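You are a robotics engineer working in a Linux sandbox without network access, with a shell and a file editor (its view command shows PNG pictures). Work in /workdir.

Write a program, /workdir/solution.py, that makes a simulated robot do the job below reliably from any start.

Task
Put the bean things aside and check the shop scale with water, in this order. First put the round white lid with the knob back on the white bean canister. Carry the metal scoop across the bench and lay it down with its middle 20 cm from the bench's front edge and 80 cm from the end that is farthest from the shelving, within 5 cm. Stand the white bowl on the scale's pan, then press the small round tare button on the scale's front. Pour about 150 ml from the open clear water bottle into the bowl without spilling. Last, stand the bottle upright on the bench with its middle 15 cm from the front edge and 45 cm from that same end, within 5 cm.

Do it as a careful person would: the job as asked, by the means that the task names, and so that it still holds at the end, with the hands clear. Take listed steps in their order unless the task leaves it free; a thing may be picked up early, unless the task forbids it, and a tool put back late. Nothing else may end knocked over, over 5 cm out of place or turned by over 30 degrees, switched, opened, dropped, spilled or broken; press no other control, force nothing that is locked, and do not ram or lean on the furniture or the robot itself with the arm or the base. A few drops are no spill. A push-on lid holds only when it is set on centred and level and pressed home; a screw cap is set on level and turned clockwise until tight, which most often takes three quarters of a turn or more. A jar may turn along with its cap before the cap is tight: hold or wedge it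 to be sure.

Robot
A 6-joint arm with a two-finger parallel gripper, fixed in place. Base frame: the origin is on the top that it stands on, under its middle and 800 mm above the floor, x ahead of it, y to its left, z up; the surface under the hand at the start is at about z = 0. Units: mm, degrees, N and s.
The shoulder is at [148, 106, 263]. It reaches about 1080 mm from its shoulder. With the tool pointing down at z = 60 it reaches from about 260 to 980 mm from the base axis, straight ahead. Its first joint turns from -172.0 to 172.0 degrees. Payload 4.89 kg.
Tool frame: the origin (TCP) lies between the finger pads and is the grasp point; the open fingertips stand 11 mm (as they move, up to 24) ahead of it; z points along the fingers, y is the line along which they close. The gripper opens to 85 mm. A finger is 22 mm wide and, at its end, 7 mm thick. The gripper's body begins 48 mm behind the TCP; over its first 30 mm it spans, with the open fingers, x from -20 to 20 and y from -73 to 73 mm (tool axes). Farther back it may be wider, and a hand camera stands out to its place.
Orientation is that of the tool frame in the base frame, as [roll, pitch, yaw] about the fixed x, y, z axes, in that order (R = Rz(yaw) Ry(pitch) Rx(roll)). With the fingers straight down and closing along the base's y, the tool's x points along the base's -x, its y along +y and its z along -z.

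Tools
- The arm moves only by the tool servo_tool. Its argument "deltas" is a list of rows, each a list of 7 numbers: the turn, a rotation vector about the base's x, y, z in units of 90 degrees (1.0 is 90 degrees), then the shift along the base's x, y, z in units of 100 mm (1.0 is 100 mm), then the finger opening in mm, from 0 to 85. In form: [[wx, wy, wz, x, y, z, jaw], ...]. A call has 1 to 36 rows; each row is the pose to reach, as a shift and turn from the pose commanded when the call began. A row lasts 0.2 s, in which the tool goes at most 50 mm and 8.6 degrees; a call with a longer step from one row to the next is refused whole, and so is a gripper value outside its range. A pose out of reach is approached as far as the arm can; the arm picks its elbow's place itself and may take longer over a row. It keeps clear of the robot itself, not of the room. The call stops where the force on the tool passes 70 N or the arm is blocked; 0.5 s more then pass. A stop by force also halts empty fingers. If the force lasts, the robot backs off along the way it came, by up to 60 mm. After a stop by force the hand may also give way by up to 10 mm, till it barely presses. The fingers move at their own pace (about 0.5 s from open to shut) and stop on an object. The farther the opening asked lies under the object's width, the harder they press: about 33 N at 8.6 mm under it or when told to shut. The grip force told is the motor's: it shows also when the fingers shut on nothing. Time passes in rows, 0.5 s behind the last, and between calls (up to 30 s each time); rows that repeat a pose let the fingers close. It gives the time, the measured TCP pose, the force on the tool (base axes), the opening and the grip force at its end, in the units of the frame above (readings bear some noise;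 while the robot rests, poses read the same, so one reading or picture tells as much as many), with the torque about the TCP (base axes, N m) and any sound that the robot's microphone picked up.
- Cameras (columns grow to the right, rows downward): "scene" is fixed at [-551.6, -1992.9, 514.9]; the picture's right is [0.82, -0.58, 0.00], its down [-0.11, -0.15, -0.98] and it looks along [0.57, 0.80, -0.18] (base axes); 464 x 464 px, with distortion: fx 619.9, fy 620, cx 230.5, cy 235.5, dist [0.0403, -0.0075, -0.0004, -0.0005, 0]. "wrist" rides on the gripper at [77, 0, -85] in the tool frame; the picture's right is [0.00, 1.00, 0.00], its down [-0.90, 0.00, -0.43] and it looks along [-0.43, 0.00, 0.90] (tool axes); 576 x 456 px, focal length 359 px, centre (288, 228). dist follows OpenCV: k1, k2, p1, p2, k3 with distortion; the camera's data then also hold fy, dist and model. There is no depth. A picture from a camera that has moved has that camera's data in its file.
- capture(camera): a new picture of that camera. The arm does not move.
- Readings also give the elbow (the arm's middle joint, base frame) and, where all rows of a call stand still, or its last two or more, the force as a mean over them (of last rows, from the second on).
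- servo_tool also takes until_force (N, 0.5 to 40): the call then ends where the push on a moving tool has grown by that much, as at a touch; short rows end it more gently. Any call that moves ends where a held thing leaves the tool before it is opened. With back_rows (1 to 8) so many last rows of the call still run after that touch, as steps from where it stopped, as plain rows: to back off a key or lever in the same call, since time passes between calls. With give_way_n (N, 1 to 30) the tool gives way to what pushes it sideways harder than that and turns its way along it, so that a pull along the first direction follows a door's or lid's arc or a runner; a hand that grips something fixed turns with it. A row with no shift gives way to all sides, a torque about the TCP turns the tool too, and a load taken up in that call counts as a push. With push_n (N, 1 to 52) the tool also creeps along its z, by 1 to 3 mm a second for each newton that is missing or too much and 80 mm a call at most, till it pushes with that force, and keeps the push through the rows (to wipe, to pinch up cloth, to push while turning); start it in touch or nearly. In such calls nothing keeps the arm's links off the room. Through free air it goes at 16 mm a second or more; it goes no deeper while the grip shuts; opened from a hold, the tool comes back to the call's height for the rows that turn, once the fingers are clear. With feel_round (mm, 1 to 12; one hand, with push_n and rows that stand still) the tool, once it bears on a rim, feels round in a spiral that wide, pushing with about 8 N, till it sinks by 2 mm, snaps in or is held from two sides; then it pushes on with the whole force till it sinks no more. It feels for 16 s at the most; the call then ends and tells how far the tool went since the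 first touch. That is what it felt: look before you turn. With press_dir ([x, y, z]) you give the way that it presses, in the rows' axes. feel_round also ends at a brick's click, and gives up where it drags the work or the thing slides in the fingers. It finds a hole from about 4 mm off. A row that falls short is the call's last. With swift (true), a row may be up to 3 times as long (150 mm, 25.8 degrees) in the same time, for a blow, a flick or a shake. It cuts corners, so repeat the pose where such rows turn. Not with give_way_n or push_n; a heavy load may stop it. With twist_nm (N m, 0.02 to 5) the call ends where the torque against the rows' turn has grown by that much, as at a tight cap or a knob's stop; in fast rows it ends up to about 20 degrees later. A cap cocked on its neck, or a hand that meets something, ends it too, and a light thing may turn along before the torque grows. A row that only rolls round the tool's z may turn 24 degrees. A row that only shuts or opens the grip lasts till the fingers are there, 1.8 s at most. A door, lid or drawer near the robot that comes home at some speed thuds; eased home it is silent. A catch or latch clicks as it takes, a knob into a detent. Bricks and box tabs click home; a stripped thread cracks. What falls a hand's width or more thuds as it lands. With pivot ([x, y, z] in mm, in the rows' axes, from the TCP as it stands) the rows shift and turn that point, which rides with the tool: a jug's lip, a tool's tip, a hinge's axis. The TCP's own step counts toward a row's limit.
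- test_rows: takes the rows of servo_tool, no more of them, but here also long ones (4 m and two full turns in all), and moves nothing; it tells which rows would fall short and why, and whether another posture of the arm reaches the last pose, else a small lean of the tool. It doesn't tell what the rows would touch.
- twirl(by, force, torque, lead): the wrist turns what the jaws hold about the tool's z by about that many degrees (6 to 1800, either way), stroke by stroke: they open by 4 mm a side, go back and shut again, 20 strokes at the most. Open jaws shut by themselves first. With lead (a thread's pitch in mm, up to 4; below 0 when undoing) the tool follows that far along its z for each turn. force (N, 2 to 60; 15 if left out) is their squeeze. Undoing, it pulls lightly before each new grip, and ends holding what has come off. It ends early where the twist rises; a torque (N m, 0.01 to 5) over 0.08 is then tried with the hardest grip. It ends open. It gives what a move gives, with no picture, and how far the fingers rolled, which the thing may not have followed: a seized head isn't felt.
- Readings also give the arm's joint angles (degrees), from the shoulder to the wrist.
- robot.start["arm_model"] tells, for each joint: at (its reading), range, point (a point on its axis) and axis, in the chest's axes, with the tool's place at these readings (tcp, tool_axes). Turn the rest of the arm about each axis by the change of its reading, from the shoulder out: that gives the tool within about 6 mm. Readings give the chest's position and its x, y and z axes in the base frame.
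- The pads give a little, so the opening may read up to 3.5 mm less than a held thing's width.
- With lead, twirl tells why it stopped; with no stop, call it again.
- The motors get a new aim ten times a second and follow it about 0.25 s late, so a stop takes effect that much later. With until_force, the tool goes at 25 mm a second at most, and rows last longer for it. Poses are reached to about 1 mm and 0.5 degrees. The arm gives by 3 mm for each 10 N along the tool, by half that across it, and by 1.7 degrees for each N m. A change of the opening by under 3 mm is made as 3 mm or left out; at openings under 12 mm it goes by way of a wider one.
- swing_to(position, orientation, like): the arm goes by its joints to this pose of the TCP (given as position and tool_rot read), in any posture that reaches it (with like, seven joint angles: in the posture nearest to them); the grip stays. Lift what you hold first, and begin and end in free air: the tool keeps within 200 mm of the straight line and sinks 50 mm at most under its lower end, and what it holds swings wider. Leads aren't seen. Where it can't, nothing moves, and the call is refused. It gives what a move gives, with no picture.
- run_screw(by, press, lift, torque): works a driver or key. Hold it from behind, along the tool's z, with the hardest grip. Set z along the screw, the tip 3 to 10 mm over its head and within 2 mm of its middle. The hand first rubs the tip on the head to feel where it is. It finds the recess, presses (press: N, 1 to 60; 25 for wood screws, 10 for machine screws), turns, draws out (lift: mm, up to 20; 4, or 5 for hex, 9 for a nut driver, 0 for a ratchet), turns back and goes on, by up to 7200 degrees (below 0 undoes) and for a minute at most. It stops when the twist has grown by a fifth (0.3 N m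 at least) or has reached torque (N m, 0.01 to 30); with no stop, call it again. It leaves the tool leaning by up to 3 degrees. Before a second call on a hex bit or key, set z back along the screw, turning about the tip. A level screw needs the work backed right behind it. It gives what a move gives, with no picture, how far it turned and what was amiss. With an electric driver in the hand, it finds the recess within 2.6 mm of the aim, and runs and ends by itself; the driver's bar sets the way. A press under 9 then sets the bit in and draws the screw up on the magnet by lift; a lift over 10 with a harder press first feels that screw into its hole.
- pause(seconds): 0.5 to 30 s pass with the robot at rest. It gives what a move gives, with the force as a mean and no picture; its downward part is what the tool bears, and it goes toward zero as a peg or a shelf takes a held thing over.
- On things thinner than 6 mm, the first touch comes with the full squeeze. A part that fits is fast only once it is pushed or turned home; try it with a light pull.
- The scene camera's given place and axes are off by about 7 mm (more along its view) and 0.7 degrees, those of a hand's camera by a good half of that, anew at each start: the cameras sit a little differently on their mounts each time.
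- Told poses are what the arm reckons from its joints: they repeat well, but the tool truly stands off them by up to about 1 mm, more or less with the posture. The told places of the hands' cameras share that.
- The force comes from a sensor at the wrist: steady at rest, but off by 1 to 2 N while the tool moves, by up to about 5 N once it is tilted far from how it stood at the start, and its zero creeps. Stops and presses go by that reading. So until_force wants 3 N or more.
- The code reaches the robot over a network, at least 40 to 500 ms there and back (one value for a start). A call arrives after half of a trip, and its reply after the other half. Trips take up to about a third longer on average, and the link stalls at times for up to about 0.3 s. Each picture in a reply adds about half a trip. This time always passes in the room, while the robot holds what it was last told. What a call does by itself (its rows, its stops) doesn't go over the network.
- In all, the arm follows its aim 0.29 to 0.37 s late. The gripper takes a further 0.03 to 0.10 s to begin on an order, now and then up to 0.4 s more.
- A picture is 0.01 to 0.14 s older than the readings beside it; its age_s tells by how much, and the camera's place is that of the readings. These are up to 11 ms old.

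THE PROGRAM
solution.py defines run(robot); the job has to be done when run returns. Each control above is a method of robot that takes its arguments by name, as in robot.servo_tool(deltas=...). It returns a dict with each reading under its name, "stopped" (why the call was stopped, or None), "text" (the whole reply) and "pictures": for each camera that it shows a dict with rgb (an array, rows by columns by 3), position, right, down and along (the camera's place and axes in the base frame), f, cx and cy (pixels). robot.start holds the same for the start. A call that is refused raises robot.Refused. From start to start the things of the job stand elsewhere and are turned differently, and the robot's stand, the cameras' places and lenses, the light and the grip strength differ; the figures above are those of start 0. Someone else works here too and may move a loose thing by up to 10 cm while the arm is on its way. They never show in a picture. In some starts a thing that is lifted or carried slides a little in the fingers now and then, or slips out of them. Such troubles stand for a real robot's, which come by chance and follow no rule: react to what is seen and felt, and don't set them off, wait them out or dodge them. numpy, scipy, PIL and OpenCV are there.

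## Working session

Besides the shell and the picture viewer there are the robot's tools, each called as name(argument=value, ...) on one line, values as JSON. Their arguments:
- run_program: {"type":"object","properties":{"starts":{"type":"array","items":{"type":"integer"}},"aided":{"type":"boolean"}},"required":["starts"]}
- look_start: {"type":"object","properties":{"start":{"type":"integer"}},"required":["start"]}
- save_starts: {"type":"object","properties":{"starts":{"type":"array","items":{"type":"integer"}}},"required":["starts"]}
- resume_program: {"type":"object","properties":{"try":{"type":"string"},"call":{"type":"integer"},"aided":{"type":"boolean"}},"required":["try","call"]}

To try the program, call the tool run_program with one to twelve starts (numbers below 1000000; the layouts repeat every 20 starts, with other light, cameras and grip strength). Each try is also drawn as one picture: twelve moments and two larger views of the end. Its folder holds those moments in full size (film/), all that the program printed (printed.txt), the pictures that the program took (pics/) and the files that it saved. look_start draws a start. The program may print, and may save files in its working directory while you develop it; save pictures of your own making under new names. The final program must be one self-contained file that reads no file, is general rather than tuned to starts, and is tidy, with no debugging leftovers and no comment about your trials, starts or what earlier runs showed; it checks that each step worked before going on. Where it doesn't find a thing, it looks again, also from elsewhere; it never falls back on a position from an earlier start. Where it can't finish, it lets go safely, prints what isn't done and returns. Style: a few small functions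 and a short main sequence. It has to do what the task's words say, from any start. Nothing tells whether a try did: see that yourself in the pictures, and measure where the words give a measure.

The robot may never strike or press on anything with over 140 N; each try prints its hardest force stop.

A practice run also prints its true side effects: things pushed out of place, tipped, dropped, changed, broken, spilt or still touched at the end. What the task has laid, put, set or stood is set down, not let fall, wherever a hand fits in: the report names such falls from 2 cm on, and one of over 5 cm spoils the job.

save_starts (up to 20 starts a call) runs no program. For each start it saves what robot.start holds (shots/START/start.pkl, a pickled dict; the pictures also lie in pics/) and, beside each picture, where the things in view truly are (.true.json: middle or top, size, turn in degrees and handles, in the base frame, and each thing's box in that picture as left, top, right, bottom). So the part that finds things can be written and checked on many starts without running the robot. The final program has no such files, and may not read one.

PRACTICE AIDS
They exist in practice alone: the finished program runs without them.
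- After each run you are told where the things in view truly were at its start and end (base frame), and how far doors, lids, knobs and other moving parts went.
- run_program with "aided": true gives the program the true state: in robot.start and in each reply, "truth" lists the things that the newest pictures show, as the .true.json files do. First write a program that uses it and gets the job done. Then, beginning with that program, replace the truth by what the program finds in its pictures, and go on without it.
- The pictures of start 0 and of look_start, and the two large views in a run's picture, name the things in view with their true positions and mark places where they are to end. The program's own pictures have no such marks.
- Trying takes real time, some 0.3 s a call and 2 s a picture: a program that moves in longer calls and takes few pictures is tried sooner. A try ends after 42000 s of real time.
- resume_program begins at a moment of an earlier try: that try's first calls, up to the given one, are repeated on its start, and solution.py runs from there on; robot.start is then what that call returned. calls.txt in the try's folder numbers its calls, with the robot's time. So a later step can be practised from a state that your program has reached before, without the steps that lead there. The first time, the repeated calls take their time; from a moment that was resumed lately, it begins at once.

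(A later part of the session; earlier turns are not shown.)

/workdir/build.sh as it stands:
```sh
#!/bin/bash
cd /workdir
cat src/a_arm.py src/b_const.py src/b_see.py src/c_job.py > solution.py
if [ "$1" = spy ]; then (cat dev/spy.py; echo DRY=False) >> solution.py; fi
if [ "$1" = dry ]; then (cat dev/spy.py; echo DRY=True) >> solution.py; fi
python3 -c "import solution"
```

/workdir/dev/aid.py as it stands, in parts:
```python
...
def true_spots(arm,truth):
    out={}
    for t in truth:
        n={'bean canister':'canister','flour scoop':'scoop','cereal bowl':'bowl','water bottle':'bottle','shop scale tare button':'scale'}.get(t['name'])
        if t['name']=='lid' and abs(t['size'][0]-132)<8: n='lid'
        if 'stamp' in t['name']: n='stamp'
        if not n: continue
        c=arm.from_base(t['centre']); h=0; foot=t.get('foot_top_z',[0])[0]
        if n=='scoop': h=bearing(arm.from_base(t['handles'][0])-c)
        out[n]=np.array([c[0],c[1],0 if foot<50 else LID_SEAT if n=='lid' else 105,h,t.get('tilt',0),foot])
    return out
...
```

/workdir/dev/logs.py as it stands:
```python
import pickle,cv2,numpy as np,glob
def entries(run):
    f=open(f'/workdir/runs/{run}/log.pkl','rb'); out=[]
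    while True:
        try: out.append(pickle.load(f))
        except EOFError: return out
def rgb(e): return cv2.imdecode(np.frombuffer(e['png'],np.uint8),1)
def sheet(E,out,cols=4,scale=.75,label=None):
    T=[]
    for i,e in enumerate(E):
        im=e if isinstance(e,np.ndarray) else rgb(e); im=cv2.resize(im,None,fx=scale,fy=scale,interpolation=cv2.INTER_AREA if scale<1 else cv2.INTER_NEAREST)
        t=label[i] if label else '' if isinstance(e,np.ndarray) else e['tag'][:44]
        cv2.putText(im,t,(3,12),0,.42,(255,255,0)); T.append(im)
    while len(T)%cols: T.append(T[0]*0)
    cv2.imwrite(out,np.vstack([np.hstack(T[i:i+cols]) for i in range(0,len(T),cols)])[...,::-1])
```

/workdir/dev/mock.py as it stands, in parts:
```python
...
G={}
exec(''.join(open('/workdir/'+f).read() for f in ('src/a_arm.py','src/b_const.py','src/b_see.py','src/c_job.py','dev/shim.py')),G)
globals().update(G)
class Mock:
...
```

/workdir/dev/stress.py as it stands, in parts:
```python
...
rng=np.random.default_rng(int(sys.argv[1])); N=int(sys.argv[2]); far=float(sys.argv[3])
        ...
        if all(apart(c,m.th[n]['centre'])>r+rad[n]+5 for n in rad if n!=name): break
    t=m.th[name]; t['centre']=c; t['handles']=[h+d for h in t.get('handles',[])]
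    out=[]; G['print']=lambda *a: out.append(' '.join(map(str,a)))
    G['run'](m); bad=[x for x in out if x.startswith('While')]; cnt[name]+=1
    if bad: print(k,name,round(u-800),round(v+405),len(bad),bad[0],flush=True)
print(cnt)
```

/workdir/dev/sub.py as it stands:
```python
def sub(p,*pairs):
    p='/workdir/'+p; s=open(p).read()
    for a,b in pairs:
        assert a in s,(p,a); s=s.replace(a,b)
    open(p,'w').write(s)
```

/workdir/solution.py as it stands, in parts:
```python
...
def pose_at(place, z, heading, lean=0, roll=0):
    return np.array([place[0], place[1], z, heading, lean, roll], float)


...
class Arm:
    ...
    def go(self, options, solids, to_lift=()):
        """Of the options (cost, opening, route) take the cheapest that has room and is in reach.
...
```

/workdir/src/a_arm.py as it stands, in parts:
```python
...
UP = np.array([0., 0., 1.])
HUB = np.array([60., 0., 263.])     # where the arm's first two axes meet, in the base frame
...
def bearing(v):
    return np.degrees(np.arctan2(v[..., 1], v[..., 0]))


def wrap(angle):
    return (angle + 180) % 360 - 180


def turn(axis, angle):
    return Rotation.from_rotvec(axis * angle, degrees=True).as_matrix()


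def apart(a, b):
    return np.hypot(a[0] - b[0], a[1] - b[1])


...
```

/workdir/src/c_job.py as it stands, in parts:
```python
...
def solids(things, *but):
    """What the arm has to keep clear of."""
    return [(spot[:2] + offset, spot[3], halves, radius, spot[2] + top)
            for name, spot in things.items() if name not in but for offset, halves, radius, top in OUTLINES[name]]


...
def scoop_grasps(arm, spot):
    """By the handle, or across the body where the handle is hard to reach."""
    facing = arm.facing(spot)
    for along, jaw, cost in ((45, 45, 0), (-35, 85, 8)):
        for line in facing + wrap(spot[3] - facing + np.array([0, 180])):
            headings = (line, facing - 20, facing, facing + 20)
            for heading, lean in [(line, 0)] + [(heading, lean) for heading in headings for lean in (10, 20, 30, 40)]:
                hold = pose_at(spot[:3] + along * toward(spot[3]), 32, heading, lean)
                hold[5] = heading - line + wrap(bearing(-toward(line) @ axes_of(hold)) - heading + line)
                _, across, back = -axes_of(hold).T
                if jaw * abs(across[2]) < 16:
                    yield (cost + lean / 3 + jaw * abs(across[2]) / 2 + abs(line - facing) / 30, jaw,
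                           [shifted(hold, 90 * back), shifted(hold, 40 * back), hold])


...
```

run_program(starts=[310,7719,500032,500024,500070,29], aided=true)

```text
start 310: the program ran to its end; ended at 320 s after 157 calls; force stops 0; side effects: none; picture: runs/033_start310/film.png
truly, at the start (base frame, mm): bean canister middle [180.0, 371.0, 60.0], turned 45.0 degrees; flour scoop middle [783.0, 510.0, 21.0], turned -47.0 degrees; packing bench top top [186.0, 267.0, 0.0], turned 45.0 degrees; cereal bowl middle [303.0, 544.0, 34.0], turned -147.0 degrees; shop scale pan top [456.0, 859.0, 105.0], turned 45.0 degrees; water bottle middle [415.0, 315.0, 107.0], turned 33.0 degrees; price checker switch middle [74.0, 595.0, 284.0], turned to -7.0 degrees (shut -7.0, open 7.0); plastic bag middle [-78.0, 432.0, 12.0], its own corners [[96.0, 510.0, 20.0], [-25.0, 614.0, 24.0], [-260.0, 316.0, 11.0], [-173.0, 232.0, 18.0]], 68% lying open; lid middle [73.0, 299.0, 22.0], turned 45.0 degrees; lid middle [141.0, 141.0, 7.0], turned 45.0 degrees
truly, at the end (base frame, mm): bean canister middle [179.0, 372.0, 60.0], turned 45.0 degrees; flour scoop middle [332.0, 116.0, 21.0], turned 25.0 degrees; packing bench top top [186.0, 267.0, 0.0], turned 45.0 degrees; cereal bowl middle [452.0, 844.0, 139.0], turned -146.0 degrees; shop scale tare button middle [614.0, 786.0, 64.0], slid to -0.0 (shut 0.0, open 2.0); water bottle middle [613.0, 333.0, 107.0], turned -51.0 degrees; rubber stamp middle [467.0, 438.0, 39.0], turned 45.0 degrees; ink pad middle [552.0, 537.0, 8.0], turned 45.0 degrees
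truly, parts that move: price checker switch turns from -7 (shut) to 7 (open) degrees: -7 at the start, -7 to -7 on the way, -7 at the end; shop scale tare button slides from 0 (shut) to 2 (open) mm: -0 at the start, -0 to 1.4 on the way, -0 at the end; left packing bench drawer slides from 0 (shut) to 620 (open) mm: 0 at the start, 0 to 0 on the way, 0 at the end; right packing bench drawer slides from 0 (shut) to 620 (open) mm: 0 at the start, 0 to 0 on the way, 0 at the end; top steel chest drawer slides from 0 (shut) to 455 (open) mm: 0 at the start, 0 to 0 on the way, 0 at the end
inhand [-3.  -2.5  3. ] 0.74 touch 3.1
touch -0.7
touch 0.9
0 g 0 g tilt 82.0 jaw 58.1 11.1 0 g touch 0.1
The scale shows 150 g.

start 7719: the program ran to its end; ended at 311 s after 177 calls; force stops 0; side effects: none; picture: runs/033_start7719/film.png
truly, at the start (base frame, mm): bean canister middle [453.0, -236.0, 60.0], turned 126.0 degrees; flour scoop middle [376.0, -699.0, 21.0], turned -98.0 degrees; packing bench top top [302.0, -221.0, 0.0], turned -45.0 degrees; cereal bowl middle [579.0, -354.0, 34.0], turned 124.0 degrees; shop scale pan top [895.0, -491.0, 105.0], turned -45.0 degrees; shop scale tare button middle [822.0, -649.0, 64.0], slid to -0.0 (shut 0.0, open 2.0); water bottle middle [251.0, -603.0, 107.0], turned 61.0 degrees; price checker switch middle [630.0, -109.0, 284.0], turned to -7.0 degrees (shut -7.0, open 7.0); lid middle [334.0, -108.0, 22.0], turned -45.0 degrees; plastic bag middle [468.0, 43.0, 12.0], its own corners [[545.0, -131.0, 20.0], [650.0, -10.0, 24.0], [351.0, 225.0, 11.0], [267.0, 138.0, 18.0]], 68% lying open; lid middle [764.0, -254.0, 59.0], turned 45.0 degrees; food box middle [764.0, -254.0, 30.0], turned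 45.0 degrees
truly, at the end (base frame, mm): bean canister middle [452.0, -236.0, 60.0], turned 126.0 degrees; flour scoop middle [142.0, -364.0, 21.0], turned -76.0 degrees; packing bench top top [302.0, -221.0, 0.0], turned -45.0 degrees; cereal bowl middle [877.0, -486.0, 139.0], turned 136.0 degrees; shop scale tare button middle [822.0, -649.0, 64.0], slid to -0.0 (shut 0.0, open 2.0); water bottle middle [359.0, -647.0, 107.0], turned 79.0 degrees; rubber stamp middle [474.0, -502.0, 39.0], turned -45.0 degrees; ink pad middle [573.0, -587.0, 8.0], turned -45.0 degrees
truly, parts that move: shop scale tare button slides from 0 (shut) to 2 (open) mm: -0 at the start, -0 to 1.3 on the way, -0 at the end; price checker switch turns from -7 (shut) to 7 (open) degrees: -7 at the start, -7 to -7 on the way, -7 at the end; left packing bench drawer slides from 0 (shut) to 620 (open) mm: 0 at the start, 0 to 0 on the way, 0 at the end; right packing bench drawer slides from 0 (shut) to 620 (open) mm: 0 at the start, 0 to 0 on the way, 0 at the end; top steel chest drawer slides from 0 (shut) to 455 (open) mm: 0 at the start, 0 to 0 on the way, 0 at the end
inhand [-1.  -0.5 -0.8] 0.74 touch 13.8
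touch 1.0
bow0.11/11 While standing the bowl on the scale: the bowl seems to have moved.
touch 2.3
0 g 0 g tilt 82.0 jaw 58.0 16.1 0 g touch 3.0
The scale shows 150 g.

start 500032: the program ran to its end; ended at 317 s after 184 calls; force stops 0; side effects: none; picture: runs/033_start500032/film.png
truly, at the start (base frame, mm): bean canister middle [501.0, -225.0, 60.0], turned -163.0 degrees; flour scoop middle [367.0, -724.0, 21.0], turned 147.0 degrees; packing bench top top [302.0, -221.0, 0.0], turned -45.0 degrees; cereal bowl middle [629.0, -375.0, 34.0], turned -45.0 degrees; shop scale pan top [895.0, -491.0, 105.0], turned -45.0 degrees; shop scale tare button middle [822.0, -649.0, 64.0], slid to -0.0 (shut 0.0, open 2.0); water bottle middle [395.0, -433.0, 107.0], turned 74.0 degrees; price checker switch middle [630.0, -109.0, 284.0], turned to -7.0 degrees (shut -7.0, open 7.0); plastic bag middle [468.0, 43.0, 12.0], its own corners [[545.0, -131.0, 20.0], [650.0, -10.0, 24.0], [351.0, 225.0, 11.0], [267.0, 138.0, 18.0]], 68% lying open; lid middle [334.0, -108.0, 22.0], turned -45.0 degrees
truly, at the end (base frame, mm): bean canister middle [501.0, -225.0, 60.0], turned -163.0 degrees; flour scoop middle [157.0, -375.0, 21.0], turned 135.0 degrees; packing bench top top [302.0, -221.0, 0.0], turned -45.0 degrees; cereal bowl middle [878.0, -488.0, 139.0], turned -56.0 degrees; shop scale tare button middle [822.0, -649.0, 64.0], slid to -0.0 (shut 0.0, open 2.0); water bottle middle [368.0, -660.0, 107.0], turned -21.0 degrees; rubber stamp middle [474.0, -502.0, 39.0], turned -45.0 degrees; ink pad middle [573.0, -587.0, 8.0], turned -45.0 degrees
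truly, parts that move: shop scale tare button slides from 0 (shut) to 2 (open) mm: -0 at the start, -0 to 1.5 on the way, -0 at the end; price checker switch turns from -7 (shut) to 7 (open) degrees: -7 at the start, -7 to -7 on the way, -7 at the end; left packing bench drawer slides from 0 (shut) to 620 (open) mm: 0 at the start, 0 to 0 on the way, 0 at the end; right packing bench drawer slides from 0 (shut) to 620 (open) mm: 0 at the start, 0 to 0 on the way, 0 at the end; top steel chest drawer slides from 0 (shut) to 455 (open) mm: 0 at the start, 0 to 0 on the way, 0 at the end
inhand [-1.   1.  -1.5] 0.66 touch 5.7
While carrying the scoop across: stopped in row 13: the held thing left the tool; the commanded pose is now the measured one.
NOTOUCH -2.7
touch 1.1
0 g 0 g tilt 82.0 jaw 59.2 9.1 0 g touch 4.9
The scale shows 150 g.

start 500024: the program ran to its end; ended at 309 s after 153 calls; force stops 0; side effects: none; picture: runs/033_start500024/film.png
truly, at the start (base frame, mm): bean canister middle [494.0, 124.0, 60.0], turned 5.0 degrees; flour scoop middle [863.0, -165.0, 21.0], turned -180.0 degrees; packing bench top top [370.0, 57.0, 0.0], turned 0.0 degrees; cereal bowl middle [660.0, 157.0, 34.0], turned -92.0 degrees; shop scale pan top [980.0, 285.0, 105.0], turned 0.0 degrees; shop scale tare button middle [1040.0, 121.0, 64.0], slid to -0.0 (shut 0.0, open 2.0); water bottle middle [599.0, -209.0, 107.0], turned 41.0 degrees; price checker switch middle [523.0, 369.0, 284.0], turned to -7.0 degrees (shut -7.0, open 7.0); lid middle [313.0, 160.0, 22.0], turned 0.0 degrees; lid middle [250.0, 0.0, 7.0], turned 0.0 degrees; plastic bag middle [301.0, 361.0, 12.0], its own corners [[478.0, 293.0, 20.0], [467.0, 452.0, 24.0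], [89.0, 407.0, 11.0], [92.0, 287.0, 18.0]], 68% lying open
truly, at the end (base frame, mm): bean canister middle [494.0, 123.0, 60.0], turned 4.0 degrees; flour scoop middle [373.0, -150.0, 21.0], turned 154.0 degrees; packing bench top top [370.0, 57.0, 0.0], turned 0.0 degrees; cereal bowl middle [968.0, 276.0, 139.0], turned -105.0 degrees; shop scale tare button middle [1040.0, 121.0, 64.0], slid to -0.0 (shut 0.0, open 2.0); water bottle middle [720.0, -202.0, 107.0], turned 75.0 degrees; rubber stamp middle [690.0, -20.0, 39.0], turned 0.0 degrees; ink pad middle [820.0, -10.0, 8.0], turned 0.0 degrees
truly, parts that move: shop scale tare button slides from 0 (shut) to 2 (open) mm: -0 at the start, -0 to 1.6 on the way, -0 at the end; price checker switch turns from -7 (shut) to 7 (open) degrees: -7 at the start, -7 to -7 on the way, -7 at the end; left packing bench drawer slides from 0 (shut) to 620 (open) mm: 0 at the start, 0 to 0 on the way, 0 at the end; right packing bench drawer slides from 0 (shut) to 620 (open) mm: 0 at the start, 0 to 0 on the way, 0 at the end; top steel chest drawer slides from 0 (shut) to 455 (open) mm: 0 at the start, 0 to 0 on the way, 0 at the end
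inhand [ 1.   0.5 -0.8] 0.67 touch 0.5
touch 1.0
touch 0.2
0 g 0 g tilt 82.0 jaw 58.9 10.6 0 g touch 0.4
The scale shows 150 g.

start 500070: the program ran to its end; ended at 346 s after 209 calls; force stops 0; side effects: none; picture: runs/033_start500070/film.png
truly, at the start (base frame, mm): bean canister middle [180.0, 371.0, 60.0], turned 45.0 degrees; flour scoop middle [783.0, 510.0, 21.0], turned -47.0 degrees; packing bench top top [186.0, 267.0, 0.0], turned 45.0 degrees; cereal bowl middle [303.0, 544.0, 34.0], turned -147.0 degrees; shop scale pan top [456.0, 859.0, 105.0], turned 45.0 degrees; shop scale tare button middle [614.0, 786.0, 64.0], slid to -0.0 (shut 0.0, open 2.0); water bottle middle [415.0, 315.0, 107.0], turned 33.0 degrees; price checker switch middle [74.0, 595.0, 284.0], turned to -7.0 degrees (shut -7.0, open 7.0); lid middle [73.0, 299.0, 22.0], turned 45.0 degrees; plastic bag middle [-78.0, 432.0, 12.0], its own corners [[96.0, 510.0, 20.0], [-25.0, 614.0, 24.0], [-260.0, 316.0, 11.0], [-173.0, 232.0, 18.0]], 68% lying open; lid middle [219.0, 728.0, 59.0], turned 135.0 degrees; food box middle [219.0, 728.0, 30.0], turned 135.0 degrees; lid middle [141.0, 141.0, 7.0], turned 45.0 degrees
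truly, at the end (base frame, mm): bean canister middle [179.0, 372.0, 60.0], turned 44.0 degrees; flour scoop middle [332.0, 122.0, 21.0], turned -52.0 degrees; packing bench top top [186.0, 267.0, 0.0], turned 45.0 degrees; cereal bowl middle [453.0, 846.0, 139.0], turned -163.0 degrees; shop scale tare button middle [614.0, 786.0, 64.0], slid to -0.0 (shut 0.0, open 2.0); water bottle middle [621.0, 338.0, 107.0], turned -43.0 degrees; rubber stamp middle [467.0, 438.0, 39.0], turned 45.0 degrees; ink pad middle [552.0, 537.0, 8.0], turned 45.0 degrees
truly, parts that move: shop scale tare button slides from 0 (shut) to 2 (open) mm: -0 at the start, -0 to 1.2 on the way, -0 at the end; price checker switch turns from -7 (shut) to 7 (open) degrees: -7 at the start, -7 to -7 on the way, -7 at the end; left packing bench drawer slides from 0 (shut) to 620 (open) mm: 0 at the start, 0 to 0 on the way, 0 at the end; right packing bench drawer slides from 0 (shut) to 620 (open) mm: 0 at the start, 0 to 0 on the way, 0 at the end; top steel chest drawer slides from 0 (shut) to 455 (open) mm: 0 at the start, 0 to 0 on the way, 0 at the end
lid0.72/2 inhand [-3.5  1.5  1.5] 0.61 touch 24.2
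sco0.00/8 While carrying the scoop across: the scoop seems to have moved.
While carrying the scoop across: stopped in row 21: the held thing left the tool; the commanded pose is now the measured one.
touch 0.6
touch 0.3
0 g 0 g tilt 82.0 jaw 58.5 10.0 0 g touch 4.9
The scale shows 150 g.

start 29: the program ran to its end; ended at 364 s after 178 calls; force stops 0; side effects: none; picture: runs/033_start29/film.png
truly, at the start (base frame, mm): bean canister middle [449.0, -220.0, 60.0], turned 136.0 degrees; flour scoop middle [518.0, -875.0, 21.0], turned -92.0 degrees; packing bench top top [267.0, -256.0, 0.0], turned -45.0 degrees; cereal bowl middle [535.0, -387.0, 34.0], turned -70.0 degrees; shop scale pan top [859.0, -527.0, 105.0], turned -45.0 degrees; shop scale tare button middle [786.0, -685.0, 64.0], slid to -0.0 (shut 0.0, open 2.0); water bottle middle [245.0, -731.0, 107.0], turned -64.0 degrees; price checker switch middle [595.0, -145.0, 284.0], turned to -7.0 degrees (shut -7.0, open 7.0); plastic bag middle [432.0, 7.0, 12.0], its own corners [[510.0, -166.0, 20.0], [614.0, -46.0, 24.0], [316.0, 189.0, 11.0], [232.0, 103.0, 18.0]], 68% lying open; lid middle [299.0, -143.0, 22.0], turned -45.0 degrees
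truly, at the end (base frame, mm): bean canister middle [449.0, -219.0, 60.0], turned 135.0 degrees; flour scoop middle [118.0, -401.0, 21.0], turned -81.0 degrees; packing bench top top [267.0, -256.0, 0.0], turned -45.0 degrees; cereal bowl middle [845.0, -522.0, 139.0], turned -64.0 degrees; shop scale tare button middle [786.0, -685.0, 64.0], slid to -0.0 (shut 0.0, open 2.0); water bottle middle [334.0, -682.0, 107.0], turned -54.0 degrees; rubber stamp middle [438.0, -537.0, 39.0], turned -45.0 degrees; ink pad middle [537.0, -622.0, 8.0], turned -45.0 degrees
truly, parts that move: shop scale tare button slides from 0 (shut) to 2 (open) mm: -0 at the start, -0 to 1.3 on the way, -0 at the end; price checker switch turns from -7 (shut) to 7 (open) degrees: -7 at the start, -7 to -7 on the way, -7 at the end; left packing bench drawer slides from 0 (shut) to 620 (open) mm: 0 at the start, 0 to 0 on the way, 0 at the end; right packing bench drawer slides from 0 (shut) to 620 (open) mm: 0 at the start, 0 to 0 on the way, 0 at the end; top steel chest drawer slides from 0 (shut) to 455 (open) mm: 0 at the start, 0 to 0 on the way, 0 at the end
inhand [ 1.  -0.5 -2.2] 0.93 touch 14.2
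sco0.00/12 While carrying the scoop across: the scoop seems to have moved.
sco0.19/6 touch 0.3
touch 0.9
0 g 0 g tilt 82.0 jaw 57.2 14.5 0 g touch 0.7
The scale shows 150 g.
```

```bash
cd /workdir; python3 - <<'EOF'
import sys; sys.path.insert(0,'dev')
from logs import *
for r in ('033_start500070','033_start29','033_start500032','033_start7719'):
    E=entries(r); last=None; lastlid=None; print(r)
    for i,e in enumerate(E):
        for t in e['truth']:
            if t['name']=='flour scoop' and (last is None or np.abs(np.subtract(t['centre'],last)).max()>4):
                last=t['centre']; print('  ',i,e['tag'][:40],e['time'],t['centre'],t.get('yaw'),t.get('tilt'),t.get('foot_top_z'))
            if t['name']=='lid' and abs(t['size'][0]-132)<8: lastlid=t
            if t['name']=='bean canister': can=t
    print('   lid',lastlid['centre'],lastlid['foot_top_z'],'can',can['centre'])
EOF
```

```text
033_start500070
   0 find_bench 4.9 [783.0, 510.0, 21.0] -47.0 0 [0.0, 41.0]
   17 glance:scoop<check_place<take<move_scoop 89.5 [762.0, 457.0, 21.0] -57.0 0 [0.0, 41.0]
   24 survey<move_scoop 138.1 [579.0, 223.0, 21.0] -120.0 21 [-11.0, 54.0]
   31 glance:scoop<inspect<carry<move_scoop 188.1 [332.0, 122.0, 21.0] -52.0 21 [-11.0, 54.0]
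   lid [179.0, 372.0, 128.0] [106.0, 150.0] can [179.0, 372.0, 60.0]
033_start29
   0 find_bench 2.4 [518.0, -875.0, 21.0] -92.0 0 [0.0, 41.0]
   17 glance:scoop<check_place<take<move_scoop 105.6 [406.0, -833.0, 21.0] -138.0 22 [-12.0, 55.0]
   24 glance:scoop<inspect<carry<move_scoop 170.2 [118.0, -401.0, 21.0] -81.0 21 [-11.0, 54.0]
   lid [449.0, -219.0, 128.0] [106.0, 150.0] can [449.0, -219.0, 60.0]
033_start500032
   0 find_bench 2.2 [367.0, -724.0, 21.0] 147.0 0 [0.0, 41.0]
   19 survey<move_scoop 100.9 [163.0, -608.0, 21.0] 150.0 21 [-11.0, 54.0]
   27 glance:scoop<inspect<carry<move_scoop 151.9 [157.0, -375.0, 21.0] 135.0 21 [-11.0, 54.0]
   lid [501.0, -225.0, 128.0] [106.0, 150.0] can [501.0, -225.0, 60.0]
033_start7719
   0 find_bench 2.7 [376.0, -699.0, 21.0] -98.0 0 [0.0, 41.0]
   18 glance:scoop<inspect<carry<move_scoop 110.1 [142.0, -364.0, 21.0] -76.0 0 [0.0, 41.0]
   lid [452.0, -236.0, 128.0] [106.0, 150.0] can [452.0, -236.0, 60.0]
```

```bash
cd /workdir && python3 - <<'EOF'
import sys; sys.path.insert(0,'dev')
from sub import sub
sub('dev/stress.py',("t=m.th[name]; t['centre']=c; t['handles']=[h+d for h in t.get('handles',[])]",
"t=m.th[name]; t['handles']=[c+turn(UP,rng.uniform(-60,60))@np.subtract(h,t['centre']) for h in t.get('handles',[])]; t['centre']=c; hd=round(wrap(bearing(t['handles'][0]-c)-bearing(c-HUB))) if t['handles'] else 0; rr=round(apart(c,HUB))"),
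("print(k,name,","print(k,name,'r',rr,'handle',hd,"))
EOF
(timeout 570 python3 dev/stress.py 7 6 100 scoop > /tmp/s1.txt 2>&1 &) ; timeout 570 python3 dev/stress.py 8 6 100 scoop; sleep 5; cat /tmp/s1.txt; python3 - <<'EOF'
import sys; sys.path.insert(0,'/workdir/dev')
from mock import *
print([(k,round(apart(Mock(k).th['flour scoop']['centre'],HUB))) for k in range(20)])
EOF
```

```text
1 flour scoop r 1075 handle 23 -114 80 6 While carrying the scoop across: there is no room for the arm.
6 flour scoop r 1016 handle -60 -144 186 6 While carrying the scoop across: there is no room for the arm.
6 flour scoop r 1053 handle -54 -108 176 6 While carrying the scoop across: there is no room for the arm.
13 flour scoop r 1008 handle -93 -85 162 6 While carrying the scoop across: there is no room for the arm.
1 flour scoop r 990 handle 80 -207 74 6 While carrying the scoop across: there is no room for the arm.
9 flour scoop r 1074 handle -32 -105 113 6 While carrying the scoop across: there is no room for the arm.
6 flour scoop r 1046 handle -78 -132 117 6 While carrying the scoop across: there is no room for the arm.
Counter({'flour scoop': 120})
1 flour scoop r 1073 handle 32 -109 98 6 While carrying the scoop across: there is no room for the arm.
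6 flour scoop r 1006 handle -97 -185 88 6 While carrying the scoop across: there is no room for the arm.
9 flour scoop r 1038 handle 23 -129 158 6 While carrying the scoop across: there is no room for the arm.
1 flour scoop r 994 handle 82 -167 182 6 While carrying the scoop across: there is no room for the arm.
6 flour scoop r 1077 handle -15 -111 82 6 While carrying the scoop across: there is no room for the arm.
9 flour scoop r 1011 handle -61 -147 195 6 While carrying the scoop across: there is no room for the arm.
6 flour scoop r 1043 handle -46 -139 107 6 While carrying the scoop across: there is no room for the arm.
9 flour scoop r 1041 handle -42 -125 162 6 While carrying the scoop across: there is no room for the arm.
Counter({'flour scoop': 120})
[(0, 878), (1, 983), (2, 795), (3, 713), (4, 820), (5, 988), (6, 992), (7, 904), (8, 817), (9, 988), (10, 885), (11, 759), (12, 786), (13, 1002), (14, 760), (15, 988), (16, 823), (17, 932), (18, 950), (19, 767)]
```

```bash
cd /workdir && python3 - <<'EOF'
import sys; sys.path.insert(0,'dev')
from sub import sub
sub('src/c_job.py',("for along, jaw, cost in ((45, 45, 0), (-35, 85, 8)):","for along, jaw, cost in ((45, 45, 0), (-35, 85, 8), (40, 30, 30)):"),
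("for lean in (10, 20, 30, 40)]:","for lean in range(10, 51, 10)]:"))
EOF
(timeout 570 python3 dev/stress.py 7 6 100 scoop > /tmp/s1.txt 2>&1 &) ; timeout 570 python3 dev/stress.py 8 6 100 scoop; sleep 5; cat /tmp/s1.txt
```

```text
1 flour scoop r 1075 handle 23 -114 80 6 While carrying the scoop across: there is no room for the arm.
6 flour scoop r 1053 handle -54 -108 176 6 While carrying the scoop across: there is no room for the arm.
9 flour scoop r 1074 handle -32 -105 113 6 While carrying the scoop across: there is no room for the arm.
6 flour scoop r 1046 handle -78 -132 117 6 While carrying the scoop across: there is no room for the arm.
Counter({'flour scoop': 120})
1 flour scoop r 1073 handle 32 -109 98 6 While carrying the scoop across: there is no room for the arm.
9 flour scoop r 1038 handle 23 -129 158 6 While carrying the scoop across: there is no room for the arm.
6 flour scoop r 1043 handle -46 -139 107 6 While carrying the scoop across: there is no room for the arm.
9 flour scoop r 1041 handle -42 -125 162 6 While carrying the scoop across: there is no room for the arm.
Counter({'flour scoop': 120})
```

```bash
cd /workdir && cat /tmp/m1.txt /tmp/m2.txt | sed 's/ T .*//' > /tmp/before.txt; (python3 dev/mock.py 0 1 2 3 4 5 6 7 8 9 > /tmp/n1.txt &); python3 dev/mock.py 10 11 12 13 14 15 16 17 18 19 310 > /tmp/n2.txt; sleep 3; cat /tmp/n1.txt /tmp/n2.txt | sed 's/ T .*//' | diff /tmp/before.txt - ; ./build.sh final; wc -l solution.py; python3 -m pyflakes solution.py 2>&1 | head; awk 'length>120' solution.py | wc -l; grep -n -i -E "truth|debug|pickle|open\(|start [0-9]|trial|run [0-9]" solution.py
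```

```text
956 solution.py
python3.13: No module named pyflakes
1
```

```bash
cd /workdir && awk 'length>120 {print FILENAME": "FNR": "$0}' src/*.py; python3 - <<'EOF'
import ast,re
src=open('/workdir/solution.py').read(); t=ast.parse(src)
names=set()
for n in ast.walk(t):
    if isinstance(n,(ast.FunctionDef,ast.ClassDef)): names.add(n.name)
for n in t.body:
    if isinstance(n,ast.Assign):
        for x in ast.walk(n.targets[0]):
            if isinstance(x,ast.Name): names.add(x.id)
print('unused:',[n for n in names if len(re.findall(r'\b'+n+r'\b',src))<2])
EOF
```

```text
src/c_job.py: 53:         arm.go([(abs(lean) / 2, 85, [pose_at(spot[:3] - back[lean], z, heading, lean)]) for lean in back], solids(things))
unused: []
```

```bash
cd /workdir && python3 - <<'EOF'
import sys; sys.path.insert(0,'dev')
from sub import sub
sub('src/c_job.py',("""        arm.go([(abs(lean) / 2, 85, [pose_at(spot[:3] - back[lean], z, heading, lean)]) for lean in back], solids(things))
""","""        options = [(abs(lean) / 2, 85, [pose_at(spot[:3] - back[lean], z, heading, lean)]) for lean in back]
        arm.go(options, solids(things))
"""))
EOF
./build.sh final && python3 dev/mock.py 3 && cp solution.py dev/final_v1.py && md5sum solution.py && tail -5 solution.py
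```

```text
3 lid 50 32 0 | sco 45 18 0 | bow 40 75 18 | bot 85 28 63 | The scale shows 150 g. T 201 73 2.1
c1582b25fa2fcb683fb186f1c02e523c  solution.py
                print(f'While {title}: {trouble}.')
                recover(arm)
        else:
            print('Not done:', '; '.join(title for _, title in STEPS[number:]))
            return
```

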